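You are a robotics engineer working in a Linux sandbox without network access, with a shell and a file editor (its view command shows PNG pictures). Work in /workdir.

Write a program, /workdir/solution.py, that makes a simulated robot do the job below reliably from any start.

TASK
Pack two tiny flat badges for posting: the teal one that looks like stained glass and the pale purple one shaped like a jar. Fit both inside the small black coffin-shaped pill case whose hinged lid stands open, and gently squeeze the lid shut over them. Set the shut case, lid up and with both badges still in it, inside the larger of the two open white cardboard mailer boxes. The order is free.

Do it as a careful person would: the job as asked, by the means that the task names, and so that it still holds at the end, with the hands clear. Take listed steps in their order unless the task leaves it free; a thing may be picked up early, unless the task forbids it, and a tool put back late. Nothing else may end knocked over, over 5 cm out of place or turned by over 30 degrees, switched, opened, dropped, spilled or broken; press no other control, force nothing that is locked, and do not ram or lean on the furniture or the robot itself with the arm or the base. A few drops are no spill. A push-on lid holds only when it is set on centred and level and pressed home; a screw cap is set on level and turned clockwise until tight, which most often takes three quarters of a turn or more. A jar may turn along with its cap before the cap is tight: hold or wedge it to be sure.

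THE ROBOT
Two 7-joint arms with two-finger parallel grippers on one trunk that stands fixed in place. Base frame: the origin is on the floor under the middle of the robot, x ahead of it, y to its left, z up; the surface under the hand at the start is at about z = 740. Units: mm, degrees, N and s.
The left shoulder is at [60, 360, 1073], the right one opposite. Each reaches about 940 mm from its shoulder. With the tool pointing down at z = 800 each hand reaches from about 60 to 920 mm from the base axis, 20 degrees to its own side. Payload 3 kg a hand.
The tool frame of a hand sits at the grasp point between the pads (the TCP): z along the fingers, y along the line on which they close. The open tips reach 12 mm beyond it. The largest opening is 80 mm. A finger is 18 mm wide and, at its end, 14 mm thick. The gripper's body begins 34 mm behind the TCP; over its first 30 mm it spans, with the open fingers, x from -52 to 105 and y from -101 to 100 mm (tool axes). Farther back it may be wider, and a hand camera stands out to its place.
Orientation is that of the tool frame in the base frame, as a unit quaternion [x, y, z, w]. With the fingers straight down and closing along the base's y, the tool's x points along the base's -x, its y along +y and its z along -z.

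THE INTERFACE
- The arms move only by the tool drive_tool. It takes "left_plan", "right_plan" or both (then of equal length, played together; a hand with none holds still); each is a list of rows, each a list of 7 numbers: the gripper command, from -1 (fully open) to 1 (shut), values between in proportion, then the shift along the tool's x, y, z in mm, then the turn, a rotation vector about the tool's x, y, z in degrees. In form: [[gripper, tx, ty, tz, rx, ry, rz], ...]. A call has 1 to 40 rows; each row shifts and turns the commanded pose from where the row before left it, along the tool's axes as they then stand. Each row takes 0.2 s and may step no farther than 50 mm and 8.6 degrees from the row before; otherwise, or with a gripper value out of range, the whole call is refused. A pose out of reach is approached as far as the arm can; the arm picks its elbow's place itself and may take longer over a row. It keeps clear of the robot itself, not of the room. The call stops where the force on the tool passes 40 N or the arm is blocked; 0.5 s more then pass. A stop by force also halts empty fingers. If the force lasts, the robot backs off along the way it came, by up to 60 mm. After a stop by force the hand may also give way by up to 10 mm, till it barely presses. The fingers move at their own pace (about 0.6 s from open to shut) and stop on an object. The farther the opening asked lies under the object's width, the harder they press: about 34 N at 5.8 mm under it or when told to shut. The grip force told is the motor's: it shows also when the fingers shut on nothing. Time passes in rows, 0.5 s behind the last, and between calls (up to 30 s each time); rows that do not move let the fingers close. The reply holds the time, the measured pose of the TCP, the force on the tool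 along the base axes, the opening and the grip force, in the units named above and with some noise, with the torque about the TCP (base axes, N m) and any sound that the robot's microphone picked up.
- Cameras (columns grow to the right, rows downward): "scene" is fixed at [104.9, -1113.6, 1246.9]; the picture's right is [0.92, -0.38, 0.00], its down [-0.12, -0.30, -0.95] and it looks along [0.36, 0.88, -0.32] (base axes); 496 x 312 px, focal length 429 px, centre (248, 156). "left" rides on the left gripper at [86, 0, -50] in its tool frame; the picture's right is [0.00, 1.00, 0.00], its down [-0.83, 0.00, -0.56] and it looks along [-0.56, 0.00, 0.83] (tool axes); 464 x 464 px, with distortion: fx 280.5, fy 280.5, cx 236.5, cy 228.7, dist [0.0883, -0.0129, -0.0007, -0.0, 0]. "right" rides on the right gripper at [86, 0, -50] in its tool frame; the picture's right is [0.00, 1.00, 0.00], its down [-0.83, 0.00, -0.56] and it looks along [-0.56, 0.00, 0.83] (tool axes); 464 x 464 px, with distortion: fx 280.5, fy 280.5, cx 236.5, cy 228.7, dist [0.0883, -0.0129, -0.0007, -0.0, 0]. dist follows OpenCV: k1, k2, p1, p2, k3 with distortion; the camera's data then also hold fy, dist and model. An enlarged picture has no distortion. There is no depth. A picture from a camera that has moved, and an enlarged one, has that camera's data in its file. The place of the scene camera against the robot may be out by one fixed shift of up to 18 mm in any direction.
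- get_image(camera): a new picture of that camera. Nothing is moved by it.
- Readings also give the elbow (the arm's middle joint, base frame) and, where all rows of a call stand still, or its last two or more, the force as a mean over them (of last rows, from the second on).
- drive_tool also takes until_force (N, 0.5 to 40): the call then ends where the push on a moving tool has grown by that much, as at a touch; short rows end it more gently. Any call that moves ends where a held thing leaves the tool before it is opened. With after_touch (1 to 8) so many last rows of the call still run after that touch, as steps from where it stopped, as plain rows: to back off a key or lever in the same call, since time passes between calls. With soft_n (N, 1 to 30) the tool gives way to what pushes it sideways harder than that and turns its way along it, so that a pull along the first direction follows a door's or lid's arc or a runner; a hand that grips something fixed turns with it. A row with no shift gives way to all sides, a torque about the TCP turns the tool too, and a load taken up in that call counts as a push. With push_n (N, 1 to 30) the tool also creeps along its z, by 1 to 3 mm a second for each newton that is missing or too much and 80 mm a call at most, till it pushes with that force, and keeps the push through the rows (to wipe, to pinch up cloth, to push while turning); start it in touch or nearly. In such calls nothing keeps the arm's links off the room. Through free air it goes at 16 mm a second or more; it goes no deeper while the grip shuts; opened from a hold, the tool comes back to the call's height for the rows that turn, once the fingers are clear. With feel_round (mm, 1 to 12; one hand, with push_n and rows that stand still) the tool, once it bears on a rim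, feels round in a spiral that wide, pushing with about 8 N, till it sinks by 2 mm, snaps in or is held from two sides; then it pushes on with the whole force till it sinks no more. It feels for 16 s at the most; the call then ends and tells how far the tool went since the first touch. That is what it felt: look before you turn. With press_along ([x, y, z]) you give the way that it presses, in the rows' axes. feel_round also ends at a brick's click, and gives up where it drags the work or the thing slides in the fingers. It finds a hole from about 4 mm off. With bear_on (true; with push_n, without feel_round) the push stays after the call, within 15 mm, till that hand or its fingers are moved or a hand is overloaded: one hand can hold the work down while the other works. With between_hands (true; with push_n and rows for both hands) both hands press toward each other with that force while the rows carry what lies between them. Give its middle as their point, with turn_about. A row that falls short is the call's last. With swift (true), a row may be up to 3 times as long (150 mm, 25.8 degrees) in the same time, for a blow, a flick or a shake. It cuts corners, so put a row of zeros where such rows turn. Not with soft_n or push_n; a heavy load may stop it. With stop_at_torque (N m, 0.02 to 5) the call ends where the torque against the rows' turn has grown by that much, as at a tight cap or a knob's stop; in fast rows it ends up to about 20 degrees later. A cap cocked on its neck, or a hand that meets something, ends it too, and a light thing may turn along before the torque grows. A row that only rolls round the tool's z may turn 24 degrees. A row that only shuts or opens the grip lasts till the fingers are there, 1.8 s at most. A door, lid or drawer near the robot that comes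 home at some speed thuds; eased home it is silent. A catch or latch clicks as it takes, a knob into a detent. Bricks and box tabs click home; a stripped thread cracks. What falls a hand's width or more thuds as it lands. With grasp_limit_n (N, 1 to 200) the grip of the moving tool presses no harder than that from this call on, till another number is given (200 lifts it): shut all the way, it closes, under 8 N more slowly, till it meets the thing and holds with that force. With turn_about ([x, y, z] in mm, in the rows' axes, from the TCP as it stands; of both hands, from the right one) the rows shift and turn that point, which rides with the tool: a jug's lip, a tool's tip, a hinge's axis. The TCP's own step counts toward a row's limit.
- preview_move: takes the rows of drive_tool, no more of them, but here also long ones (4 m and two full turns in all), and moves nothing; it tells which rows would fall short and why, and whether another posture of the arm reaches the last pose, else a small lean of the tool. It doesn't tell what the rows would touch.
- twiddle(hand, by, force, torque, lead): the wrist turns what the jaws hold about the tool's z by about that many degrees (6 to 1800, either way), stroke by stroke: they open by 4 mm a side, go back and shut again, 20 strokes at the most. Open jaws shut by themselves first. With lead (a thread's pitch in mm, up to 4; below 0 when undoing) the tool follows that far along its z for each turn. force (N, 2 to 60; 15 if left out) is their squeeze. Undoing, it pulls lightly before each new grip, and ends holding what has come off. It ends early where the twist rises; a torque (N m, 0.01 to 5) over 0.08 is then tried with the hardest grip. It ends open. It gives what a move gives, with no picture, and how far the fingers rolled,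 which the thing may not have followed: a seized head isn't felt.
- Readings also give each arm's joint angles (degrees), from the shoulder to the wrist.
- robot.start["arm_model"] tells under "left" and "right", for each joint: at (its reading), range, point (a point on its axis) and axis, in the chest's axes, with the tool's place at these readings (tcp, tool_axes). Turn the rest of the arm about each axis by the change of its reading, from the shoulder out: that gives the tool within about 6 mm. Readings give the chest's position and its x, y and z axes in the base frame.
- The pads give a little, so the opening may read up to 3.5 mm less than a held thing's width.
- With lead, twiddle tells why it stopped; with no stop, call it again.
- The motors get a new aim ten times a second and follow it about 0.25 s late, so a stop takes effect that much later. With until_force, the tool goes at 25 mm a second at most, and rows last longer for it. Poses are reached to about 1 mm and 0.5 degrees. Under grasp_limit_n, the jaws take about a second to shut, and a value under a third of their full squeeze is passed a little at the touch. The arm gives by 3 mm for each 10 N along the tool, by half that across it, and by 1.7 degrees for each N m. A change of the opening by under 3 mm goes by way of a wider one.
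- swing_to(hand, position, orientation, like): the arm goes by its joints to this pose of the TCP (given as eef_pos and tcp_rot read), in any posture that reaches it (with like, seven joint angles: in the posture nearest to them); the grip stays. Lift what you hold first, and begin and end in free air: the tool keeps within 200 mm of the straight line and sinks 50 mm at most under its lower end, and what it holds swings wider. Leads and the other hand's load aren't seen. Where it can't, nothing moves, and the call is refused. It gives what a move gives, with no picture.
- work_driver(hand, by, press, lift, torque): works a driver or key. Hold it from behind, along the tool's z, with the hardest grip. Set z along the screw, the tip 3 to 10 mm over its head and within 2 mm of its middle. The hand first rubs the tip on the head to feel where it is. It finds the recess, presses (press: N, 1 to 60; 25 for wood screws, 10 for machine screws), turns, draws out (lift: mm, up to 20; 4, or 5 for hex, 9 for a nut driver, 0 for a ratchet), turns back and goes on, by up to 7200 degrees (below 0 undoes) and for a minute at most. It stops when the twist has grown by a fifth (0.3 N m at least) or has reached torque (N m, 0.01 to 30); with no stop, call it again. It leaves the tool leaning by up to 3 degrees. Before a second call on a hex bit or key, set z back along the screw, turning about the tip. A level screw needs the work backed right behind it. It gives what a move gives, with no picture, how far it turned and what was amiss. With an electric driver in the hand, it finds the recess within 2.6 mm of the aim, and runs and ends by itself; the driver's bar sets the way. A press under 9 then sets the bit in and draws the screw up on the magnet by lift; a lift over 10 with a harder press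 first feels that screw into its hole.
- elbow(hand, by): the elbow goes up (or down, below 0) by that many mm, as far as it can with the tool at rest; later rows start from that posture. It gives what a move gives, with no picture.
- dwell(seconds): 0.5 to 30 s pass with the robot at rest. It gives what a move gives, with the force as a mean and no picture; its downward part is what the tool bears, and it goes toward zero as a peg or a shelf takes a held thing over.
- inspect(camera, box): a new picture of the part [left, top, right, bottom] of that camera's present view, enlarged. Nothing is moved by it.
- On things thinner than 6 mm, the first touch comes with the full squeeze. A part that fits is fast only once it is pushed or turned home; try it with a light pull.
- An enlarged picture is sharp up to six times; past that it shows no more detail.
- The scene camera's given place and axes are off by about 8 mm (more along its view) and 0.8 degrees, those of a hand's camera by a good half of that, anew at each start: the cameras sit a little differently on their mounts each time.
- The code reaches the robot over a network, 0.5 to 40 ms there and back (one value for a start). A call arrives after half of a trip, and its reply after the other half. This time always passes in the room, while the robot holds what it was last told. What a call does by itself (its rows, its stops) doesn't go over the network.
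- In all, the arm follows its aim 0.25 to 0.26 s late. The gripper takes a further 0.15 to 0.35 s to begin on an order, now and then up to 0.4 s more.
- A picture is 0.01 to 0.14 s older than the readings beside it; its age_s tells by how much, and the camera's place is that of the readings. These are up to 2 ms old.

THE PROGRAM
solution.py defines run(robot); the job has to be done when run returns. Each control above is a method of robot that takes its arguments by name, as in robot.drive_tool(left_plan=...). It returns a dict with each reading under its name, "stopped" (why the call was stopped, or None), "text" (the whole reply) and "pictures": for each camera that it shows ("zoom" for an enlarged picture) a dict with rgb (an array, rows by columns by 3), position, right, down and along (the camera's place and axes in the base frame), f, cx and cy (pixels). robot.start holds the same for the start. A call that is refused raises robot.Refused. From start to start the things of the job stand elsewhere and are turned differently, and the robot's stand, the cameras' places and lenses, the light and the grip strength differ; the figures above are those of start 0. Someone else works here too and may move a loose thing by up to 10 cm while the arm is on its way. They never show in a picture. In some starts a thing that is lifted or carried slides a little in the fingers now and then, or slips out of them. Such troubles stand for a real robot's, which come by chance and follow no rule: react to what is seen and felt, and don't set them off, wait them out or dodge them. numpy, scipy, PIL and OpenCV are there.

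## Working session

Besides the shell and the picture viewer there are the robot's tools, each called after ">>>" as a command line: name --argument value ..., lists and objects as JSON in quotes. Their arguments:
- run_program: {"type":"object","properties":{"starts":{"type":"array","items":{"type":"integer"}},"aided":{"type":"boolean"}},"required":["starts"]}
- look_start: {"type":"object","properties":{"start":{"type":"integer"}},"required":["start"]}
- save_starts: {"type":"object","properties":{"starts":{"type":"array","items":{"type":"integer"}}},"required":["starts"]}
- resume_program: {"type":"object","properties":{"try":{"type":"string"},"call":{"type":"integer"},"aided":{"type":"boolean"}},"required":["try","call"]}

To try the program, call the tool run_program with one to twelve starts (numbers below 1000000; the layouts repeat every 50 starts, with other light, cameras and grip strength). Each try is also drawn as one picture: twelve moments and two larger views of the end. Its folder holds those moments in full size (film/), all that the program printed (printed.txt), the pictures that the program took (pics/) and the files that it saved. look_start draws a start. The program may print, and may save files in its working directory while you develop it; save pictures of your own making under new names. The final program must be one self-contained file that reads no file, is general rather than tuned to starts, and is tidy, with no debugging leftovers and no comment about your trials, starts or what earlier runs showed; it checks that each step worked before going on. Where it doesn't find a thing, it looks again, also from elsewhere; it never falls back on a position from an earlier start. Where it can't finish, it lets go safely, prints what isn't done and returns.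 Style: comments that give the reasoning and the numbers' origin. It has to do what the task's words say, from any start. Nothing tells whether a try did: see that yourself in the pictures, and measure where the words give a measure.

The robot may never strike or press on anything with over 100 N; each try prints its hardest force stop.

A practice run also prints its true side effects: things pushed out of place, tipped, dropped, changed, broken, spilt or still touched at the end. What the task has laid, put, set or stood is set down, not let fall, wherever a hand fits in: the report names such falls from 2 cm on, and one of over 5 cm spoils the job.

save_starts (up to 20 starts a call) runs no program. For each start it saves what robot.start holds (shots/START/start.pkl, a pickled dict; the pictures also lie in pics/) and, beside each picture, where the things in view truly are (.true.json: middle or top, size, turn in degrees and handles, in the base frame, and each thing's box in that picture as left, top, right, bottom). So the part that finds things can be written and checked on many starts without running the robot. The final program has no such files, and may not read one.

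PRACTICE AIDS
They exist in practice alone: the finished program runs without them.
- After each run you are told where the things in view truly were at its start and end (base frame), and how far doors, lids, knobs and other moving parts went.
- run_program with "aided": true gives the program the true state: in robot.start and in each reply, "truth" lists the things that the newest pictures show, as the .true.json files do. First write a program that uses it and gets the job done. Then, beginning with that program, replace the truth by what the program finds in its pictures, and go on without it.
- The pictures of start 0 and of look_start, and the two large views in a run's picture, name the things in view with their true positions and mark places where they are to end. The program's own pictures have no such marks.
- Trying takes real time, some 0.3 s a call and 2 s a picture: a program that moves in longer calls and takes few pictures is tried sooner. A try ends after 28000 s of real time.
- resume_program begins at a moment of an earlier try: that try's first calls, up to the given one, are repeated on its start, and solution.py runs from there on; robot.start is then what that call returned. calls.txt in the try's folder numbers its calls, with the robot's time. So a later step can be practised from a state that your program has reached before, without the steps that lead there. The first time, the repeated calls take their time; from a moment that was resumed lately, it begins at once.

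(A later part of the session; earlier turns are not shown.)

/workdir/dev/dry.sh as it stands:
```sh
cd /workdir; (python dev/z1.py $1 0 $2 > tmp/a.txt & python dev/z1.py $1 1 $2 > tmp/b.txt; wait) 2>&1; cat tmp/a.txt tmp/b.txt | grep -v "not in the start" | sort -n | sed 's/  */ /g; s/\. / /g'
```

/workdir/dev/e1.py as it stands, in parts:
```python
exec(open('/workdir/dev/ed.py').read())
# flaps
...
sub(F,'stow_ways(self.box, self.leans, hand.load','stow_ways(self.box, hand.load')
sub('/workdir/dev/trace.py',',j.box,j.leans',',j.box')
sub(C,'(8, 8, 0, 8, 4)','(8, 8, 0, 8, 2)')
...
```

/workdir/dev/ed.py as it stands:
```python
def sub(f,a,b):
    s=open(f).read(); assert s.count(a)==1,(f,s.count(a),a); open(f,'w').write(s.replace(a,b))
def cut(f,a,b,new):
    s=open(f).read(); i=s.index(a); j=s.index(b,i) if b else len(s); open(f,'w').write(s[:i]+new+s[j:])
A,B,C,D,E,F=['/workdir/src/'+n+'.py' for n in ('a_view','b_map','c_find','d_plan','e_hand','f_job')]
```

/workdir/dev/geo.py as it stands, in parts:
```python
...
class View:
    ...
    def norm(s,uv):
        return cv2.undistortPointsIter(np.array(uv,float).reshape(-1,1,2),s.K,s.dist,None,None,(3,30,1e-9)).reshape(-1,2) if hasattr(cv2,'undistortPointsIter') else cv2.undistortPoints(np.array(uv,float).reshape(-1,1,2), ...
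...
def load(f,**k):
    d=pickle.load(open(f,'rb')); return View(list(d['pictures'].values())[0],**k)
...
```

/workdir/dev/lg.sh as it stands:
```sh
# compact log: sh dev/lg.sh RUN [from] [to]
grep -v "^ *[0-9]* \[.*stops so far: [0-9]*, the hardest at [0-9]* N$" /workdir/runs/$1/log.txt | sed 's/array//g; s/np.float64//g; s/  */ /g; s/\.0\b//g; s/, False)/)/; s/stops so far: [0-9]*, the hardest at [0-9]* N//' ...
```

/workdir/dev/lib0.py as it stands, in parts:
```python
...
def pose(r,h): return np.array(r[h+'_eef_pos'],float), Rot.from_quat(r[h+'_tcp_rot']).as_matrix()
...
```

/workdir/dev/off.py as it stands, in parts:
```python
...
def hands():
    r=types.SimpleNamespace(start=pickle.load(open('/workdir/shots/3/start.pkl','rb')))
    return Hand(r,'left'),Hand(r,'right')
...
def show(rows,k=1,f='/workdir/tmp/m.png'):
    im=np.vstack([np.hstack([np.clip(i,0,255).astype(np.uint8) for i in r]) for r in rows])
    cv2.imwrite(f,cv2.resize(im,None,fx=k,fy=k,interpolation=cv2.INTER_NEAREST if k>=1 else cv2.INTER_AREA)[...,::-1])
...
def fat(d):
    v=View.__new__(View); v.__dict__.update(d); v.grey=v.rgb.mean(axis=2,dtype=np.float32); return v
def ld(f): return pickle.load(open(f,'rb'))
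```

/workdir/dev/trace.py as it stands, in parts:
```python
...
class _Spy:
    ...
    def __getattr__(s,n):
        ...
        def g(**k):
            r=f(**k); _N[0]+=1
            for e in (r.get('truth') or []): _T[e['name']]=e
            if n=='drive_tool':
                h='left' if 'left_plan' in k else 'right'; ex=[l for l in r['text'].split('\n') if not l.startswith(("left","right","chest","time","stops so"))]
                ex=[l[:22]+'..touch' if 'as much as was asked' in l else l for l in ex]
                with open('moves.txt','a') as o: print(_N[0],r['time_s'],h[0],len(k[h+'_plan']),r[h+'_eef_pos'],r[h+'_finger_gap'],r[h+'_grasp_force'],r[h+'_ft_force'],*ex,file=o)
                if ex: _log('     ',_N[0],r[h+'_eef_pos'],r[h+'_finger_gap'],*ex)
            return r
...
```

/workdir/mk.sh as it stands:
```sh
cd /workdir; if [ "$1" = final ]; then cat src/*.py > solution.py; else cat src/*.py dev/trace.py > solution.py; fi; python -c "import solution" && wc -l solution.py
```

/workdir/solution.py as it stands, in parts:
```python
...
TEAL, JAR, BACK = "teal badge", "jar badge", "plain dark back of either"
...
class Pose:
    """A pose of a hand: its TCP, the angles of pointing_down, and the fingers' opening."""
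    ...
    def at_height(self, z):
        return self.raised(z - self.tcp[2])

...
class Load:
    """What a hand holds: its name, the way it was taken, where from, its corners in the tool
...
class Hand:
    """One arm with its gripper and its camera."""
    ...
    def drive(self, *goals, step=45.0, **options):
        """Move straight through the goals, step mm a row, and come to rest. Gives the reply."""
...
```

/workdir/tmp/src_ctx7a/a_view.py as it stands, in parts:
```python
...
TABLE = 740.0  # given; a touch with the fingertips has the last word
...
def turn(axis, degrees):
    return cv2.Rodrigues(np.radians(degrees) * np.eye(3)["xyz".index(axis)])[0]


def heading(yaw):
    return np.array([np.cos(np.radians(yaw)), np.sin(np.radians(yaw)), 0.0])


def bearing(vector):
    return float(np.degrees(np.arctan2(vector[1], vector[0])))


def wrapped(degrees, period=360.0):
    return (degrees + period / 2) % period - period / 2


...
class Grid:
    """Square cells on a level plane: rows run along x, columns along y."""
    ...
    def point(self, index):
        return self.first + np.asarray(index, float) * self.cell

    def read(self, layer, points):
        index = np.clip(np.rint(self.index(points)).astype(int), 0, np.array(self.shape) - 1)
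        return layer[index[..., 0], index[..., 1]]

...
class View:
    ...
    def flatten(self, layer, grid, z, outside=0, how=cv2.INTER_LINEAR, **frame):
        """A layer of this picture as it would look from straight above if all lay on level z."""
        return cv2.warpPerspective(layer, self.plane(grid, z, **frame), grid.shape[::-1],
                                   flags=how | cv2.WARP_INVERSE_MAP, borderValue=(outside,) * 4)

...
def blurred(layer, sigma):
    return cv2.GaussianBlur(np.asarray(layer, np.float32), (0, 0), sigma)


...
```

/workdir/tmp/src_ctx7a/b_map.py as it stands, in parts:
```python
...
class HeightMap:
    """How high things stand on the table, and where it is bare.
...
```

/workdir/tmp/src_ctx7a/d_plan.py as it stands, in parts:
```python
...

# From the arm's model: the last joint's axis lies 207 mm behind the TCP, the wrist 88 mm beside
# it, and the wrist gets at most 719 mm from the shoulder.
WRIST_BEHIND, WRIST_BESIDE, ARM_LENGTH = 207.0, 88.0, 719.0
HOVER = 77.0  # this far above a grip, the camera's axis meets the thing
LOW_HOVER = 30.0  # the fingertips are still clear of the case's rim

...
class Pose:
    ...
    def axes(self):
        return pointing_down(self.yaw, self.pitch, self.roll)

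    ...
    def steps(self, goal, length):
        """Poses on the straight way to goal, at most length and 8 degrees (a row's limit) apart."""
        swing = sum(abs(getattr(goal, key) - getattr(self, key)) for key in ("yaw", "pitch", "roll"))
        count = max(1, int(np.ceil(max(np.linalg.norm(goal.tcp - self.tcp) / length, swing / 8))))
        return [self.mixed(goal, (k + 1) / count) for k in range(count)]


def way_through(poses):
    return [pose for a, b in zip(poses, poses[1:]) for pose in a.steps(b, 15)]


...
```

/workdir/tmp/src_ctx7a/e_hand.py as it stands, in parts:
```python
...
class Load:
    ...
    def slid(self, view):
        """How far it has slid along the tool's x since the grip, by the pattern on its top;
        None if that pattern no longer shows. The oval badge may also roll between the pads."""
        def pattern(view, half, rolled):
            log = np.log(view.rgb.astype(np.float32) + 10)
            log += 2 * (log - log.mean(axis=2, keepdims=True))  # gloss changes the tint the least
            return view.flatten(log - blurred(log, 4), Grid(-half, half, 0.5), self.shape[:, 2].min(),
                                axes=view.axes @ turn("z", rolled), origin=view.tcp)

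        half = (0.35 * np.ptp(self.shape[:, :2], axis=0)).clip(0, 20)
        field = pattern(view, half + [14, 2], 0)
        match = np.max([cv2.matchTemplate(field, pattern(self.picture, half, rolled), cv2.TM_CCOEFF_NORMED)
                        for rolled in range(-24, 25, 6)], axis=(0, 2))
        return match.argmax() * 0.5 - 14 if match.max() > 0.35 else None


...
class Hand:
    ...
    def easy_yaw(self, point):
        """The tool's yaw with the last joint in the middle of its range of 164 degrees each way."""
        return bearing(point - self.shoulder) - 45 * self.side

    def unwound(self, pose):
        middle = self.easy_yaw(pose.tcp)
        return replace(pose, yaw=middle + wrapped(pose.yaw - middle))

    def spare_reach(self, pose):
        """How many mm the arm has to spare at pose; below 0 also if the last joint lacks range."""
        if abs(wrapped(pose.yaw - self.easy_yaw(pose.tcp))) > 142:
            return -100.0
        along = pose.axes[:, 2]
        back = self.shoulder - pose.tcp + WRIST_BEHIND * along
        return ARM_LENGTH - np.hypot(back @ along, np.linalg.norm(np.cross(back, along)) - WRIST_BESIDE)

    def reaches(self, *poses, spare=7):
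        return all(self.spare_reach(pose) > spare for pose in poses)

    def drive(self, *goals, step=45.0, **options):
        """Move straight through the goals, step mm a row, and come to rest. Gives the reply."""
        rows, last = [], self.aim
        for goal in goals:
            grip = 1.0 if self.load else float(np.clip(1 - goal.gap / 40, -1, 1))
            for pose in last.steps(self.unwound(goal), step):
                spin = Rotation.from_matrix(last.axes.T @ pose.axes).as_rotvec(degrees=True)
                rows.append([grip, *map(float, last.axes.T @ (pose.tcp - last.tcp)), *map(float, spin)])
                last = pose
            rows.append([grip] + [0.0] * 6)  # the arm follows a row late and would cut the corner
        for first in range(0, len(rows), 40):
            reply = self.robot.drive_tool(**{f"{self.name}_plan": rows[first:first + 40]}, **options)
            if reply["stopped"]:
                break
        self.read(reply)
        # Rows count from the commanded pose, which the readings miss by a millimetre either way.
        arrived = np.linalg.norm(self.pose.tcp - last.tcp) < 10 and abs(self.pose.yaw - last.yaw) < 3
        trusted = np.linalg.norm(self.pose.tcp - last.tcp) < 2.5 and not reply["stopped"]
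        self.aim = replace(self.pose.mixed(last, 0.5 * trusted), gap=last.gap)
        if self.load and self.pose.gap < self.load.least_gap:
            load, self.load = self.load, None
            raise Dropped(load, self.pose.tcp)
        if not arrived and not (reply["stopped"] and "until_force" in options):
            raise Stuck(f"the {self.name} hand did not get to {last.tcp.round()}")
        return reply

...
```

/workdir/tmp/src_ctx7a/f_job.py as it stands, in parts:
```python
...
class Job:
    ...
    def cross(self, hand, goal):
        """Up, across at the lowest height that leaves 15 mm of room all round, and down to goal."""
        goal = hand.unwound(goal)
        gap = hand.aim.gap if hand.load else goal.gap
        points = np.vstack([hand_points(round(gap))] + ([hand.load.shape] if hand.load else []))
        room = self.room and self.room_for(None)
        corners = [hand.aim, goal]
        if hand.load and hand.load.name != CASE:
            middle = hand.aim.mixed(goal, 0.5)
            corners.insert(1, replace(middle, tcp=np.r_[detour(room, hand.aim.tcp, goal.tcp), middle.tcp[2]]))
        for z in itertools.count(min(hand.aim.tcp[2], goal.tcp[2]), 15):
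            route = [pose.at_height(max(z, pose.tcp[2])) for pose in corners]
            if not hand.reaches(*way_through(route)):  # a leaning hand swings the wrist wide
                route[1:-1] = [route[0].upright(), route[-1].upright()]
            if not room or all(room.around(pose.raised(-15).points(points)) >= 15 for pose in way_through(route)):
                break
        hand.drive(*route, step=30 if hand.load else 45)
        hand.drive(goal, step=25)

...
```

```bash
cd /workdir; sh dev/lg.sh 025_start161 | grep -v "lies_in" | cut -c1-170; grep -n -B3 -A3 "57[0-9]\.[0-9], [89][0-9]\.[0-9], 8[2-9]" runs/025_start161/moves.txt | cut -c1-260 | head -40
```

```text
#0 survey
 [608.9 83.1 740. 342.3 115. ] {'teal badge': ([ 310.1, -340.3, 740. , 60.1]), 'jar badge': ([ 338.4, -183.3, 740. , -5.8])} [ 700.4 -211.1 761.1 47.7]
 drag None
 drag None
 drag ('right', 150, 0, 0, 80, (([588.9, 79.1, 740. , 342.3, 115. ]), ([568.9, 75.1, 740. , 342.3, 115. ])))
#48 slide_case right
 51 sight pill case [608.8 82.4 740. 342.3 115. ] 0.92 ([610, 83, 748], -11, 0, 115)
 61 sight pill case [575.8 84.2 740. 360.5 115. ] 0.81 ([577, 85, 748], 7, 0, 115)
#61 pick_badge teal badge right
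 64 sight teal badge [ 310.7 -342. 740. 60.1] ([312, -340, 741], -115, 0)
 way 0 0 38
 68 [311.1, -342.5, 752.4] 38.5 stopped in row 14 (rig..touch
 grip [ 311.1 -342.5 752.4] 18.5
#72 lay_badge right
 way right 180 0 0 26 28
 !! the right hand did not get to [575. 89. 837.]
#73 lay_badge right
 way right 180 0 0 26 28
 !! the right hand did not get to [575. 89. 842.]
#74 lay_badge right
 way right 180 0 0 26 28
 !! the right hand did not get to [575. 89. 847.]
#75 lay_badge right
 way right 180 0 0 26 28
 78 sight pill case [575.6 84.4 740. 360.6 115. ] 0.7 ([577, 85, 748], 7, 0, 115)
 slid 0
 82 [573.9, 89.4, 755.6] 18.5 stopped in row 25 (rig..touch
 86 sight pill case [575.2 84.5 740. 360.9 115. ] 0.74 ([577, 85, 748], 7, 0, 115)
#86 pick_badge jar badge right
 89 sight jar badge [ 336.5 -182.9 740. -5.8] ([338, -182, 741], -177, 0)
 way 0 0 38
 93 [337.6, -182.3, 752.2] 38.4 stopped in row 13 (rig..touch
 grip [ 337.5 -182.3 752.2] 15.8
#97 lay_badge right
 way right 180 0 0 26 29
 100 sight pill case [575.5 84.4 740. 360.8 115. ] 0.71 ([577, 85, 748], 7, 0, 115)
 slid -0.5
 104 [575.8, 88.9, 758.3] 15.8 stopped in row 16 (rig..touch
 108 sight pill case [575. 84.2 740. 360.8 115. ] 0.73 ([577, 85, 748], 7, 0, 115)
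#108 squeeze_lid
 way left -85 0 25 80 12
 113 sight pill case [575.2 85.1 740. 360.9 115. ] 0.8 ([577, 85, 748], 7, 0, 115)
 117 [566.9, 97.2, 773] 71.8 stopped in row 4 (left hand): the held thing left the tool; the commanded pose is now the measured one
 123 [582.5, 98.3, 767] 40.2 heard: click
 127 sight pill case [574.2 83.3 740. 360.6 0. ] 0.68 ([575, 83, 748], 7, 0, 0.1)
#127 lift_case
 way right 81 0 0 58 33
 132 sight pill case [575. 81.7 740. 361.9 0. ] 0.77 ([575, 83, 748], 7, 0, 0.1)
 grip [572.5 86.9 763.6] 40.3
#139 stow_case right
 143 box (([ 700.4, -211.4, 760.7, 47.8]), (1))
 slid 0.5
 145 box (([ 700.1, -211.4, 761.4, 47.8]), (1))
 slid 0
 148 [704.5, -206.3, 797.6] 40.3 stopped in row 21 (rig..touch
 in box True ([703, -214, 770], -28, 0, -0)
46-73 113.9 r 23 [312.5, -343.8, 826.5] 18.5 8.9 [0.4, 0.4, 0.7]
47-74 114.6 r 22 [314.5, -343.3, 833.3] 18.5 8.5 [0.0, 0.0, -0.6]
48-75 115.4 r 22 [314.6, -343.0, 838.3] 18.5 8.7 [0.0, 0.0, 0.1]
49:76 121.2 r 26 [573.4, 88.8, 845.3] 18.5 8.7 [0.3, 0.1, 0.7]
50:77 122.1 r 2 [577.0, 89.7, 832.9] 18.5 9.3 [-0.5, -0.3, 0.7]
51-79 125.0 r 11 [578.5, 90.0, 786.0] 18.5 8.6 [0.3, 1.0, -0.3]
52-81 126.8 r 6 [574.6, 89.7, 765.3] 18.5 8.0 [0.1, 0.0, -0.1]
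53-82 132.3 r 40 [573.9, 89.4, 755.6] 18.5 8.8 [0.4, 0.2, 0.8] stopped in row 25 (rig..touch
54-83 133.9 r 4 [573.9, 89.4, 755.6] 24.4 0.0 [0.4, -0.7, 0.5]
55-84 135.4 r 5 [573.5, 88.9, 780.3] 24.4 0.1 [-0.8, -1.1, -0.2]
56:85 136.7 r 4 [573.0, 90.3, 831.8] 24.4 0.1 [-0.5, 1.0, -0.5]
57-87 142.9 r 27 [338.2, -185.1, 842.4] 38.4 0.1 [0.8, -0.3, -0.5]
58-88 143.8 r 2 [338.8, -182.0, 829.2] 38.4 0.1 [-0.1, 0.5, 0.1]
59-90 146.6 r 11 [335.1, -183.4, 782.9] 38.4 0.0 [0.0, -0.2, 0.4]
--
62-94 154.7 r 4 [337.5, -182.3, 752.2] 15.8 9.0 [0.0, 0.5, -0.5]
63-96 156.3 r 5 [336.1, -183.2, 777.6] 15.8 8.8 [0.4, 0.2, 0.0]
64-97 157.2 r 2 [336.1, -183.2, 792.5] 15.8 9.0 [0.2, -0.5, 0.0]
65:98 163.6 r 29 [572.7, 90.7, 836.8] 15.8 9.4 [0.0, -0.7, -1.0]
66:99 164.6 r 2 [574.4, 89.8, 831.5] 15.8 8.9 [-0.1, -0.2, -0.2]
67-101 167.5 r 11 [576.5, 89.4, 785.3] 15.8 8.7 [-0.4, -0.6, -0.3]
68-103 169.3 r 6 [576.9, 89.8, 763.1] 15.8 9.2 [0.6, 0.7, 0.2]
69-104 173.1 r 38 [575.8, 88.9, 758.3] 15.8 8.9 [0.2, -1.0, 0.9] stopped in row 16 (rig..touch
70-105 174.6 r 4 [575.8, 88.9, 758.4] 20.7 0.1 [0.2, 0.0, 0.8]
71-106 176.2 r 5 [575.9, 89.2, 784.1] 20.7 0.0 [0.4, -0.2, -0.6]
72:107 177.5 r 4 [574.5, 90.2, 834.6] 20.7 0.0 [0.3, -0.2, 0.8]
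73-109 183.4 r 26 [418.5, -481.2, 1076.9] 79.9 0.1 [-0.1, -0.1, 0.0]
74-110 184.3 r 2 [420.5, -479.7, 1080.0] 79.9 0.0 [1.0, 0.1, -0.8]
75-111 188.3 l 17 [566.1, 97.3, 882.6] 80.1 0.0 [-0.4, 1.0, -0.5]
76:112 189.4 l 3 [570.1, 98.8, 853.3] 80.1 0.0 [-0.1, 0.3, -0.2]
77-114 192.4 l 11 [567.7, 95.8, 805.9] 80.1 0.0 [0.4, 0.0, 0.1]
78-116 194.4 l 7 [569.0, 96.2, 774.7] 80.1 0.2 [0.1, -0.2, -0.3]
79-117 195.8 l 4 [566.9, 97.2, 773.0] 71.8 0.0 [-0.2, -0.2, -0.1] stopped in row 4 (left hand): the held thing left the tool; the commanded pose is now the measured one
--
89-128 215.5 l 17 [418.7, 482.2, 1078.4] 79.9 0.0 [0.6, -0.7, -0.1]
90-129 216.5 l 2 [421.5, 480.1, 1079.4] 79.9 0.0 [-0.2, -0.6, -0.2]
91-130 221.1 r 18 [569.6, 92.2, 840.8] 62.1 0.1 [-0.2, -0.6, -0.3]
92:131 222.1 r 2 [573.0, 86.7, 838.3] 58.1 0.1 [0.2, 0.3, 0.7]
93-133 225.0 r 11 [573.3, 83.5, 790.0] 58.1 0.0 [0.9, 0.6, 0.5]
94-135 227.0 r 7 [572.8, 87.3, 763.2] 58.1 0.1 [0.6, 0.7, 1.2]
```

```bash
cd /workdir; sed -n 42,49p runs/025_start161/moves.txt | cut -c1-260; grep -n "^7[2-6]\b\|^ *7[2-6][ :]" runs/025_start161/calls.txt | cut -c1-700; head -c 600 runs/025_start161/calls.txt; echo; grep "^83 " runs/025_start159/moves.txt; grep "^82 " runs/025_start159/moves.txt;  grep "^84 " runs/025_start159/moves.txt; sed -n 78,88p runs/025_start161/moves.txt | cut -c1-120
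```

```text
68 107.2 r 28 [311.1, -342.5, 752.4] 38.5 0.1 [1.1, 0.1, -1.2] stopped in row 14 (rig..touch
69 110.4 r 4 [311.1, -342.5, 752.4] 18.5 8.5 [0.6, -1.0, -0.1]
71 111.9 r 5 [310.3, -343.6, 777.4] 18.5 8.6 [0.7, 0.2, 0.8]
72 112.9 r 2 [310.5, -344.3, 791.6] 18.5 9.0 [0.1, -0.3, 0.3]
73 113.9 r 23 [312.5, -343.8, 826.5] 18.5 8.9 [0.4, 0.4, 0.7]
74 114.6 r 22 [314.5, -343.3, 833.3] 18.5 8.5 [0.0, 0.0, -0.6]
75 115.4 r 22 [314.6, -343.0, 838.3] 18.5 8.7 [0.0, 0.0, 0.1]
76 121.2 r 26 [573.4, 88.8, 845.3] 18.5 8.7 [0.3, 0.1, 0.7]
72:72 112.9 s drive_tool
73:73 113.9 s drive_tool
74:74 114.6 s drive_tool
75:75 115.4 s drive_tool
76:76 121.2 s drive_tool
1 2.1 s drive_tool
2 3.1 s drive_tool
3 6.0 s drive_tool
4 7.0 s drive_tool
5 9.1 s drive_tool
6 9.1 s get_image
7 10.7 s drive_tool
8 10.7 s get_image
9 12.4 s drive_tool
10 12.4 s get_image
11 14.4 s drive_tool
12 14.4 s get_image
13 16.0 s drive_tool
14 16.0 s get_image
15 17.6 s drive_tool
16 17.6 s get_image
17 19.9 s drive_tool
18 19.9 s get_image
19 21.9 s drive_tool
20 21.9 s get_image
21 23.5 s drive_tool
22 23.5 s get_image
23 25.4 s drive_tool
24 25.5 s get_image
25 28.0 s drive_tool
26 31.6 s drive_tool
27 31.6 s get_image
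28 33.2 s drive_tool
29 33.2 s get_image
30 34.9 s drive_to
83 127.6 r 28 [400.5, -188.9, 752.5] 38.0 0.1 [0.5, 0.1, 0.8] stopped in row 11 (right hand): the force on the tool passed its limit at 40 N (the readings are from after the stop); the commanded pose is now the measured one
82 124.9 r 7 [400.5, -188.8, 757.1] 38.0 0.0 [-0.6, 0.2, 0.6]
84 130.6 r 4 [400.4, -189.0, 752.4] 18.5 8.8 [-0.1, -0.4, 0.0]
116 194.4 l 7 [569.0, 96.2, 774.7] 80.1 0.2 [0.1, -0.2, -0.3]
117 195.8 l 4 [566.9, 97.2, 773.0] 71.8 0.0 [-0.2, -0.2, -0.1] stopped in row 4 (left hand): the held thing left the too
118 197.3 l 5 [570.4, 98.9, 773.2] 65.0 0.0 [0.5, 0.2, -0.8]
119 198.9 l 5 [574.4, 98.2, 770.9] 58.1 0.1 [-0.4, 0.6, -0.3]
120 200.4 l 5 [576.9, 98.7, 769.8] 51.8 0.1 [0.4, -0.2, -0.4]
121 202.8 l 5 [579.1, 98.2, 769.4] 52.1 0.0 [-0.6, 0.2, 0.1]
122 205.0 l 5 [581.1, 99.5, 767.3] 43.3 0.0 [-0.7, 1.2, -0.2]
123 206.8 l 4 [582.5, 98.3, 767.0] 40.2 0.1 [-0.2, 0.6, -0.4] heard: click
124 208.5 l 4 [582.6, 98.3, 768.0] 50.2 0.2 [0.2, 0.1, 1.9]
125 210.1 l 5 [583.6, 97.9, 792.4] 50.5 0.1 [-0.1, -0.4, 0.6]
126 211.4 l 4 [583.5, 98.2, 845.4] 50.5 0.0 [-0.1, -1.1, -0.3]
```

```bash
cd /workdir; python - <<'E'
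import sys
sys.path.insert(0,'/workdir/dev')
from off import *
rows=[[],[]]
for f in sorted(glob.glob('/workdir/runs/025_start158/*_slid.pkl'))[1:6]:
    a,b,shape=ld(f); a,b=fat(a),fat(b)
    for r,v in zip(rows,(a,b)):
        r.append(v.flatten(v.rgb,Grid((-30,-22),(30,22),0.2),shape[:,2].min(),axes=v.axes,origin=v.tcp))
show(rows,1.2)
E
```

```text
(no output)
```

View /workdir/tmp/m.png

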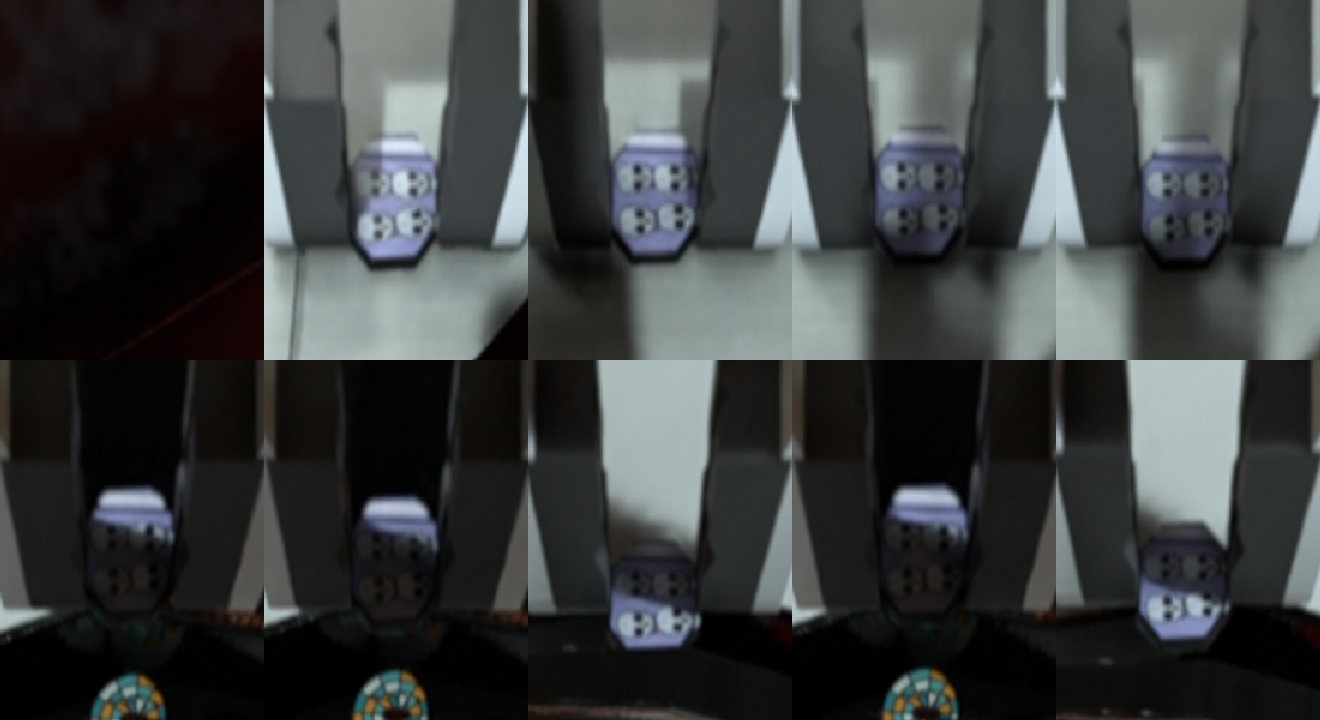

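```bash
cd /workdir; grep -h -o "passed its limit at [0-9]* N" runs/*/moves.txt | sort | uniq -c; grep "passed its limit" runs/*/moves.txt | cut -c1-120; ls runs/*/*_slid.pkl | wc -l; cat > dev/b3.py <<'E'
import sys
sys.path.insert(0,'/workdir/dev')
from off import *
def p0(view):
    log = np.log(view.rgb.astype(np.float32) + 10)
    log += 2 * (log - log.mean(axis=2, keepdims=True))
    return log - blurred(log, 4)
def p1(view,s=4,e=0.08,off=10,k=2,w=None):
    log = np.log(view.rgb.astype(np.float32) + off)
    log += k * (log - log.mean(axis=2, keepdims=True))
    d = blurred(log,0.7) - blurred(log, s)
    return d/np.sqrt(blurred((d**2).mean(axis=2),w or s)+e**2)[...,None]
VAR=[p0,p1,lambda v:p1(v,2.5,0.04),lambda v:p1(v,2,0.03,5,1),lambda v:p1(v,2,0.03,5,0)]
def slid(a,b,shape,P):
    pa,pb=P(a),P(b)
    def pattern(view,l,half,rolled):
        return view.flatten(l, Grid(-half, half, 0.5), shape[:, 2].min(),axes=view.axes @ turn("z", rolled), origin=view.tcp)
    half = (0.35 * np.ptp(shape[:, :2], axis=0)).clip(0, 20)
    field = pattern(b,pb, half + [14, 2], 0)
    m = np.max([cv2.matchTemplate(field, pattern(a,pa, half, r), cv2.TM_CCOEFF_NORMED) for r in range(-24, 25, 6)], axis=(0, 2))
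    i=m.argmax(); sec=np.max(np.where(abs(np.arange(len(m))-i)>5,m,0))
    return i*0.5-14,m.max(),sec
res=[]
for f in sorted(glob.glob('/workdir/runs/*/*_slid.pkl')):
    try: a,b,shape=ld(f); a,b=fat(a),fat(b)
    except Exception: continue
    r=np.array([slid(a,b,shape,P) for P in VAR]); case=np.ptp(shape[:,1])>35
    res.append(np.r_[case,r[:,1],r[:,2]])
    if r[:,1].min()<0.45 or np.ptp(r[:,0])>1: print(f[14:-9],'C' if case else 'b',*[f'{x:5.1f} {m:.2f}/{s:.2f} |' for x,m,s in r])
res=np.array(res)
for c in (0,1): print(c,len(res[res[:,0]==c]),np.percentile(res[res[:,0]==c,1:],[10,50,90],axis=0))
E
timeout 500 python dev/b3.py
```

```text
      5 passed its limit at 40 N
runs/012_start2/moves.txt:55 85.3 r 8 [414.5, -261.1, 752.3] 37.7 0.0 [-1.0, 1.1, 0.2] stops so far: 1, the hardest at 4
runs/013_start2/moves.txt:122 199.6 r 14 [459.5, -215.1, 752.2] 37.9 0.1 [0.2, -0.8, -0.2] stopped in row 9 (right hand)
runs/014_start33/moves.txt:83 121.7 l 4 [535.7, -316.0, 754.8] 34.2 1.0 [0.5, 0.4, 0.6] stopped in row 1 (left hand): th
runs/023_start103/moves.txt:137 234.5 l 4 [400.4, -25.2, 753.1] 28.4 0.1 [0.2, 0.1, -0.1] stopped in row 1 (left hand): 
runs/025_start159/moves.txt:83 127.6 r 28 [400.5, -188.9, 752.5] 38.0 0.1 [0.5, 0.1, 0.8] stopped in row 11 (right hand)
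145
013_start0/266 C  -6.5 0.78/0.20 |  -6.5 0.77/0.29 |  -6.5 0.60/0.14 |  -6.5 0.44/0.10 |  -6.5 0.42/0.10 |
013_start0/268 C  -6.5 0.78/0.23 |  -6.5 0.77/0.29 |  -6.5 0.60/0.15 |  -6.5 0.44/0.10 |  -6.5 0.42/0.09 |
013_start2/131 b   0.0 0.40/0.27 |   0.0 0.42/0.28 |   0.0 0.48/0.27 |   0.0 0.47/0.26 |   0.0 0.48/0.26 |
013_start2/168 C  -1.0 0.79/0.19 |  -1.0 0.77/0.22 |  -1.0 0.60/0.12 |  -1.0 0.45/0.08 |  -1.0 0.45/0.09 |
014_start13/160 C   0.0 0.79/0.23 |   0.0 0.74/0.27 |   0.0 0.58/0.13 |   0.0 0.44/0.08 |   0.0 0.44/0.08 |
014_start16/219 C   3.0 0.78/0.16 |   3.0 0.74/0.21 |   3.0 0.55/0.09 |   3.0 0.38/0.07 |   3.0 0.35/0.08 |
014_start16/221 C   3.5 0.77/0.13 |   3.5 0.74/0.17 |   3.5 0.55/0.09 |   3.5 0.38/0.07 |   3.5 0.35/0.09 |
014_start38/118 b  -1.5 0.40/0.15 |  -1.5 0.35/0.15 |  -1.5 0.42/0.14 |  -1.5 0.40/0.14 |  -1.5 0.41/0.15 |
014_start38/154 C   0.5 0.65/0.19 |   0.5 0.65/0.21 |   0.5 0.48/0.11 |   0.5 0.32/0.10 |   1.0 0.27/0.10 |
014_start38/156 C  -0.5 0.66/0.24 |  -0.5 0.64/0.27 |  -0.5 0.47/0.16 |  -0.5 0.32/0.12 |   0.0 0.28/0.11 |
015_start86/129 b  -8.0 0.27/0.19 |  -9.5 0.28/0.19 |  -7.5 0.29/0.17 |  -7.5 0.29/0.20 |  -7.5 0.32/0.22 |
016_start55/146 b  -9.5 0.41/0.40 |   1.0 0.39/0.34 |   0.5 0.49/0.28 |   0.5 0.50/0.25 |   0.5 0.49/0.26 |
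016_start58/170 C  -3.5 0.55/0.27 |  -3.5 0.59/0.31 |  -3.5 0.41/0.14 |  -3.5 0.25/0.09 |  -3.5 0.21/0.10 |
016_start58/172 C  -3.5 0.54/0.29 |  -3.5 0.58/0.33 |  -3.5 0.40/0.15 |  -3.5 0.26/0.09 |  -3.5 0.22/0.11 |
016_start59/168 b   0.0 0.44/0.35 |   0.0 0.51/0.37 |   0.0 0.60/0.34 |   0.0 0.60/0.30 |   0.0 0.60/0.29 |
016_start59/208 C   0.5 0.76/0.17 |   0.5 0.76/0.22 |   0.5 0.60/0.10 |   0.5 0.44/0.08 |   0.5 0.43/0.10 |
023_start122/174 C  -0.5 0.65/0.14 |  -0.5 0.66/0.17 |  -0.5 0.48/0.09 |   0.0 0.35/0.07 |   0.0 0.36/0.08 |
023_start122/176 C   0.0 0.63/0.15 |   0.0 0.63/0.20 |   0.0 0.46/0.09 |   0.0 0.30/0.06 |   0.0 0.30/0.08 |
024_start125/090 b   0.5 0.69/0.39 |   0.0 0.42/0.27 |   0.0 0.27/0.19 |   0.0 0.24/0.19 |   0.0 0.31/0.24 |
024_start125/241 b   0.0 0.25/0.23 |   0.0 0.23/0.21 |   0.0 0.28/0.24 |   0.0 0.32/0.27 |   0.0 0.32/0.31 |
025_start156/122 C   0.0 0.77/0.23 |   0.0 0.74/0.27 |   0.0 0.58/0.13 |   0.0 0.42/0.09 |   0.0 0.40/0.08 |
025_start156/124 C   0.5 0.75/0.20 |   0.5 0.73/0.24 |   0.5 0.56/0.13 |   1.0 0.40/0.14 |   1.0 0.39/0.08 |
025_start157/203 C   0.0 0.74/0.13 |   0.0 0.71/0.17 |   0.0 0.54/0.10 |   0.0 0.41/0.08 |   0.0 0.41/0.08 |
025_start157/205 C   1.0 0.76/0.17 |   1.0 0.71/0.19 |   1.0 0.55/0.10 |   1.0 0.42/0.06 |   1.0 0.44/0.08 |
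025_start158/130 b  -2.5 0.18/0.16 | -14.0 0.16/0.16 |   9.0 0.13/0.13 | -10.5 0.14/0.13 | -10.5 0.17/0.17 |
025_start158/155 b   7.0 0.31/0.27 |   0.5 0.42/0.35 |   0.5 0.49/0.37 |   0.5 0.48/0.37 |   0.5 0.48/0.37 |
025_start158/241 b   6.5 0.30/0.29 |   0.0 0.40/0.33 |   0.0 0.44/0.28 |   0.0 0.44/0.26 |   0.0 0.43/0.26 |
025_start158/304 C   3.0 0.73/0.12 |   3.0 0.74/0.18 |   3.0 0.54/0.08 |   3.0 0.37/0.07 |   3.0 0.35/0.08 |
025_start158/306 C   3.0 0.76/0.13 |   3.0 0.76/0.16 |   3.0 0.57/0.09 |   3.0 0.40/0.07 |   3.0 0.39/0.08 |
025_start160/181 C  -3.5 0.73/0.15 |  -3.5 0.76/0.20 |  -3.5 0.57/0.10 |  -3.5 0.41/0.07 |  -3.5 0.40/0.08 |
025_start160/183 C  -3.5 0.69/0.13 |  -3.5 0.72/0.18 |  -3.5 0.55/0.10 |  -3.5 0.39/0.07 |  -3.5 0.38/0.07 |
0 71 [[0.41 0.42 0.49 0.48 0.48 0.19 0.2  0.19 0.18 0.18]
 [0.73 0.78 0.77 0.76 0.73 0.25 0.26 0.25 0.21 0.23]
 [0.88 0.91 0.91 0.89 0.89 0.36 0.36 0.36 0.35 0.35]]
1 74 [[0.73 0.72 0.55 0.38 0.35 0.15 0.2  0.1  0.07 0.08]
 [0.83 0.8  0.64 0.5  0.51 0.23 0.28 0.14 0.09 0.09]
 [0.87 0.84 0.69 0.55 0.57 0.3  0.34 0.17 0.11 0.11]]
```

```bash
cd /workdir; cp solution.py tmp/sol_keep.py; cat src/*.py > solution.py; cat >> solution.py <<'E'

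def run(robot):
    h=Hand(robot,"right"); print(h.pose, robot.start["right_joint angles"])
    h.load=Load(TEAL,None,None,None,13,None)
    class S:
        def drive_tool(s,**k):
            print(np.round(k["right_plan"][:6],1).tolist()); print(robot.preview_move(**k)["text"][:900])
            r=robot.drive_tool(**k); print(r["stopped"],[l for l in r["text"].split("\n") if not l.startswith(("left","chest"))]); return r
    h.robot=S()
    p=h.pose.at_height(837)
    h.drive(p,Pose(np.array([400.,-100,837]),120,gap=26),Pose(np.array([575.,89,837]),180,gap=26),step=30)
E
```

```text
(no output)
```

>>> resume_program --try "025_start161" --call 72 --aided true

```text
start 161: the program crashed; ended at 114 s after 2 calls; force stops 0; side effects: web badge is still touched; picture: runs/026_start161/film.png
truly, at the start (base frame, mm): hinged pill case middle [610.0, 83.0, 748.0], turned -11.0 degrees; pill case lid middle [579.0, 88.0, 772.0], turned to 115.0 degrees (shut 0.0, open 115.0); large white mailer box top [700.0, -211.0, 762.0], turned -132.0 degrees; right dust flap of the large white mailer box middle [637.0, -277.0, 844.0], turned to 125.0 degrees (shut 0.0, open 200.0); plush bat middle [677.0, 186.0, 793.0]; tuck of the brown mailer box middle [795.0, -384.0, 884.0], turned to 78.0 degrees (shut 0.0, open 90.0); small coffin box lid middle [635.0, -439.0, 772.0], turned -90.0 degrees; rose skull figurine middle [776.0, 297.0, 792.0], turned -90.0 degrees; right dust flap of the brown mailer box middle [728.0, -446.0, 810.0], turned to 96.0 degrees (shut 0.0, open 200.0); string doll middle [608.0, 185.0, 752.0], turned -90.0 degrees; sealed tube of pins middle [586.0, 217.0, 756.0], turned -65.0 degrees; skeleton arm middle [600.0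, 275.0, 753.0], turned to 0.8 degrees (shut -45.0, open 45.0); lid of the brown mailer box middle [795.0, -394.0, 834.0], turned to 104.0 degrees (shut 0.0, open 205.0); jointed skeleton toy middle [601.0, 325.0, 774.0], turned -90.0 degrees; melting skull figurine middle [743.0, 36.0, 800.0], turned -90.0 degrees; wrapped planner middle [617.0, 277.0, 746.0], turned -90.0 degrees
truly, at the end (base frame, mm): stained glass badge middle [314.0, -341.0, 816.0], turned -115.0 degrees; hinged pill case middle [577.0, 85.0, 748.0], turned 7.0 degrees; pill case lid middle [546.0, 80.0, 772.0], turned to 115.0 degrees (shut 0.0, open 115.0); cat keychain middle [401.0, -598.0, 742.0], turned -90.0 degrees; printed zip pouch middle [405.0, 506.0, 756.0], its own corners [[348.0, 591.0, 753.0], [320.0, 430.0, 754.0], [498.0, 401.0, 759.0], [507.0, 633.0, 757.0]], 97% lying open; coffin box lid middle [409.0, 348.0, 782.0], turned -90.0 degrees; right dust flap of the large white mailer box middle [637.0, -277.0, 844.0], turned to 125.0 degrees (shut 0.0, open 200.0); back long flap of the tall grey carton middle [622.0, 736.0, 976.0], turned to 91.0 degrees (shut 0.0, open 200.0); small coffin box lid middle [635.0, -439.0, 772.0], turned -90.0 degrees; small coffin box middle [635.0, -439.0, 755.0], turned -90.0 degrees; coffin box middle [409.0, 348.0, 759.0], turned -90.0 degrees; tuck of the large white mailer box middle [578.0, -100.0, 806.0], turned to 86.0 degrees (shut 0.0, open 90.0); skeleton hand on backing card middle [563.0, 515.0, 743.0], turned -90.0 degrees; lid of the large white mailer box middle [622.0, -140.0, 817.0], turned to 192.4 degrees (shut 0.0, open 205.0); potion bottle ornament middle [547.0, 378.0, 748.0], turned -90.0 degrees; potion bottle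 ornament middle [553.0, 394.0, 744.0], turned -90.0 degrees
truly, parts that move: pill case lid turns from 0 (shut) to 115 (open) degrees: 115 at the start, 115 to 115 on the way, 115 at the end; right dust flap of the large white mailer box turns from 0 (shut) to 200 (open) degrees: 125 at the start, 125 to 125 on the way, 125 at the end; tuck of the brown mailer box turns from 0 (shut) to 90 (open) degrees: 78 at the start, 78 to 78 on the way, 78 at the end; right dust flap of the brown mailer box turns from 0 (shut) to 200 (open) degrees: 96 at the start, 96 to 96 on the way, 96 at the end; skeleton arm turns from -45 (shut) to 45 (open) degrees: 0.8 at the start, 0.8 to 0.8 on the way, 0.8 at the end; lid of the brown mailer box turns from 0 (shut) to 205 (open) degrees: 104 at the start, 104 to 104 on the way, 104 at the end; skeleton leg turns from -45 (shut) to 45 (open) degrees: 9.3 at the start, 9.3 to 9.3 on the way, 9.3 at the end; back long flap of the tall grey carton turns from 0 (shut) to 200 (open) degrees: 91 at the start, 91 to 91 on the way, 91 at the end
Pose(tcp=array([ 310.2, -344.4,  791.4]), yaw=np.float64(60.100383594773895), pitch=np.float64(-0.21385180382917784), roll=np.float64(-0.1409277614616524), gap=18.3) [-62.0, -60.6, 104.8, 171.5, 100.0, 58.9, -112.6]
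[[1.0, -0.1, 0.1, -22.8, 0.0, 0.0, 0.0], [1.0, -0.1, 0.1, -22.8, 0.0, 0.0, 0.0], [1.0, 0.0, 0.0, 0.0, 0.0, 0.0, 0.0], [1.0, -28.5, 4.9, 0.1, -0.0, 0.0, -6.7], [1.0, -28.9, 1.5, 0.1, -0.0, 0.0, -6.7], [1.0, -28.9, -1.8, 0.1, -0.0, 0.0, -6.7]]
right hand would fall short: row 2 (row 2: joint 4 at its end (1 is at the shoulder); short by 15.0 mm and 0.0 degrees; another posture of the arm reaches the last pose)
None ['time_s: 114.0', 'right_eef_pos: [312.5, -343.4, 827.2]', 'right_tcp_rot: [-0.501, 0.866, 0.001, 0.0]', 'right_ft_force: [-0.4, 0.6, -0.1]', 'right_torque: [-0.02, -0.01, 0.05]', 'right_finger_gap: 18.3', 'right_grasp_force: 9.0', 'right_joint angles: [-55.2, -60.6, 93.4, 173.7, 90.0, 60.6, -108.2]', 'right_elbow: [-30.9, -87.6, 1223.5]', 'right hand out of reach, approached as far as the arm can: row 2 (row 2: joint 4 at its end (1 is at the shoulder); short by 9.0 mm and 0.0 degrees)', "right joints allow a turn about the tool's z of: [220.0, -100.0]"]
Traceback (most recent call last):
  File "solution.py", line 1729, in run
    h.drive(p,Pose(np.array([400.,-100,837]),120,gap=26),Pose(np.array([575.,89,837]),180,gap=26),step=30)
    ~~~~~~~^^^^^^^^^^^^^^^^^^^^^^^^^^^^^^^^^^^^^^^^^^^^^^^^^^^^^^^^^^^^^^^^^^^^^^^^^^^^^^^^^^^^^^^^^^^^^^^
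  File "solution.py", line 1195, in drive
    raise Stuck(f"the {self.name} hand did not get to {last.tcp.round()}")
<run_path>.Stuck: the right hand did not get to [575.  89. 837.]
```

```bash
cd /workdir; python - <<'E'
import json,glob,numpy as np,re
P={}
for f in glob.glob('shots/*/pics/*.true.json')+glob.glob('shots/*/*.true.json'):
    d=json.load(open(f)); s=f.split('/')[1]
    for e in (d if isinstance(d,list) else d.get('things',d.get('truth',[]))):
        if e['name'] in('stained glass badge','skull jar badge'): P[s,e['name'][:3]]=e['centre'][:2]
r=sorted((round(float(np.hypot(p[0]-60,p[1]+360))),k,p) for k,p in P.items())
print(len(P),r[:8]); print(sorted(p[0] for p in P.values())[:8], sorted(p[1] for p in P.values())[:5])
import sys; sys.path.insert(0,'dev')
from off import *
top,bare=ld('runs/025_start161/048_map.pkl'); print('table edge x',HeightMap.grid.point((np.argmax(bare[:,100:200].mean(axis=1)>0.5),0)))
E
python - <<'E'
exec(open('/workdir/dev/ed.py').read())
sub(D,'''# From the arm's model: the last joint's axis lies 207 mm behind the TCP, the wrist 88 mm beside
# it, and the wrist gets at most 719 mm from the shoulder.
WRIST_BEHIND, WRIST_BESIDE, ARM_LENGTH = 207.0, 88.0, 719.0
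''','''# From the arm's model: the last joint's axis lies 207 mm behind the TCP, the wrist 88 mm beside
# it, and the wrist stays between 205 and 719 mm from the shoulder. By swinging its elbow aside
# the arm can make do with 35 mm less, though not from every posture.
WRIST_BEHIND, WRIST_BESIDE, ARM_FOLDED, ARM_LENGTH, ELBOW_PLAY = 207.0, 88.0, 205.0, 719.0, 35.0
''')
cut(E,'    def spare_reach(self, pose):','    def reaches(','''    def stretch(self, pose):
        """How far the wrist is from the shoulder at pose."""
        along = pose.axes[:, 2]
        back = self.shoulder - pose.tcp + WRIST_BEHIND * along
        return np.hypot(back @ along, np.linalg.norm(np.cross(back, along)) - WRIST_BESIDE)

    def spare_reach(self, pose):
        """How many mm the arm has to spare at pose; below 0 also if the last joint lacks range."""
        if abs(wrapped(pose.yaw - self.easy_yaw(pose.tcp))) > 142:
            return -100.0
        stretch = self.stretch(pose)
        return min(ARM_LENGTH - stretch, stretch - ARM_FOLDED + ELBOW_PLAY)

    def unfolded(self, pose):
        """The pose, leaned away from the shoulder if the elbow would otherwise meet its stop.
        Only down at the table, where the fingers must stay as planned, does it count on its play."""
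        least = ARM_FOLDED - np.interp(pose.tcp[2], (TABLE + 20, TABLE + 50), (ELBOW_PLAY, 0))
        ahead, aside, _ = heading(bearing(pose.tcp - self.shoulder) - pose.yaw)
        leans = (replace(pose, pitch=pose.pitch + by * ahead, roll=pose.roll + by * aside)
                 for by in np.arange(0, 30, 0.5))
        return next((lean for lean in leans if self.stretch(lean) >= least), pose)

''')
sub(E,'''            for pose in last.steps(self.unwound(goal), step):
                spin = Rotation.from_matrix(last.axes.T @ pose.axes).as_rotvec(degrees=True)
                rows.append([grip, *map(float, last.axes.T @ (pose.tcp - last.tcp)), *map(float, spin)])
                last = pose
''','''            for stage in map(self.unfolded, last.steps(self.unwound(goal), step)):
                for pose in last.steps(stage, step + 1):
                    spin = Rotation.from_matrix(last.axes.T @ pose.axes).as_rotvec(degrees=True)
                    rows.append([grip, *map(float, last.axes.T @ (pose.tcp - last.tcp)), *map(float, spin)])
                    last = pose
''')
sub(E,'''            log += 2 * (log - log.mean(axis=2, keepdims=True))  # gloss changes the tint the least
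            return view.flatten(log - blurred(log, 4), Grid(-half, half, 0.5), self.shape[:, 2].min(),
''','''            log += 2 * (log - log.mean(axis=2, keepdims=True))  # gloss changes the tint the least
            detail = blurred(log, 0.7) - blurred(log, 2.5)
            # With the contrast evened out, a shadow's edge counts no more than a printed line.
            detail /= np.sqrt(blurred((detail ** 2).mean(axis=2), 2.5) + 0.04 ** 2)[..., None]
            return view.flatten(detail, Grid(-half, half, 0.5), self.shape[:, 2].min(),
''')
sub(E,'if match.max() > 0.35 else None','if match.max() > 0.33 else None')
sub('/workdir/dev/trace.py','''if not l.startswith(("left","right","chest","time","stops so"))]''','''if not l.startswith(("left_","right_","chest","time","stops so","left joints","right joints"))]''')
E
python - <<'E'
import sys; sys.path.insert(0,'/workdir/dev')
from off import *
L,R=hands()
for yaw in (0,60,150,-60):
  for z in (752,782,829,866,950):
    p=Pose(np.array([310,-343,z*1.]),yaw); u=R.unfolded(p); print(yaw,z,round(R.stretch(p)),round(R.stretch(u)),round(u.pitch,1),round(u.roll,1),end=' | ')
  print()
E
```

```text
65 [(306, ('19', 'sta'), [365.0, -333.0]), (317, ('5', 'sta'), [324.0, -185.0]), (337, ('1', 'sta'), [395.0, -326.0]), (350, ('24', 'sta'), [381.0, -220.0]), (354, ('31', 'sta'), [403.0, -271.0]), (360, ('19', 'sku'), [336.0, -129.0]), (362, ('26', 'sta'), [381.0, -193.0]), (363, ('37', 'sta'), [423.0, -341.0])]
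[317.0, 324.0, 336.0, 341.0, 343.0, 357.0, 362.0, 365.0] [-456.0, -408.0, -400.0, -393.0, -369.0]
table edge x [ 307. -599.]
0 752 199 199 0.0 0.0 | 0 782 183 197 5.0 0.3 | 0 829 167 205 11.0 0.7 | 0 866 163 206 11.5 0.8 | 0 950 183 206 6.0 0.4 | 
60 752 199 199 0.0 0.0 | 60 782 183 197 2.8 -4.2 | 60 829 167 205 6.1 -9.1 | 60 866 163 206 6.4 -9.5 | 60 950 183 206 3.3 -5.0 | 
150 752 199 199 0.0 0.0 | 150 782 183 197 -4.2 -2.8 | 150 829 167 205 -9.1 -6.1 | 150 866 163 206 -9.5 -6.4 | 150 950 183 206 -5.0 -3.3 | 
-60 752 199 199 0.0 0.0 | -60 782 183 197 2.2 4.5 | -60 829 167 205 4.8 9.9 | -60 866 163 206 5.1 10.3 | -60 950 183 206 2.6 5.4 | 
```

```bash
cd /workdir; python - <<'E'
exec(open('/workdir/dev/ed.py').read())
sub(F,'''            if not hand.reaches(*way_through(route)):  # a leaning hand swings the wrist wide
                route''','''            if not hand.reaches(*map(hand.unfolded, way_through(route))):  # a lean swings the wrist wide
                route''')
E
sh mk.sh; timeout 400 sh dev/dry.sh plain 2>&1 | tail -4 | cut -c1-200
```

```text
1797 solution.py
36 ok [675 152 -19.] 0s hook51 cage24 pickR8 layR18 pickR35 layR18 sqL10 liftR35
37 ok [ 557 48 -103.] 0s hook36 cage18 pickR43 layR17 pickL4 layL17 sqR18 liftR19
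38 ok [ 631 147 -111.] 0s pickL80 layL29 pickR11 layR29 sqR24 liftR33
39 ok [657 68 99.] 3s pickR38 layR23 NUDGER23/-12 pickR10 layR23 sqR20 liftR30
```

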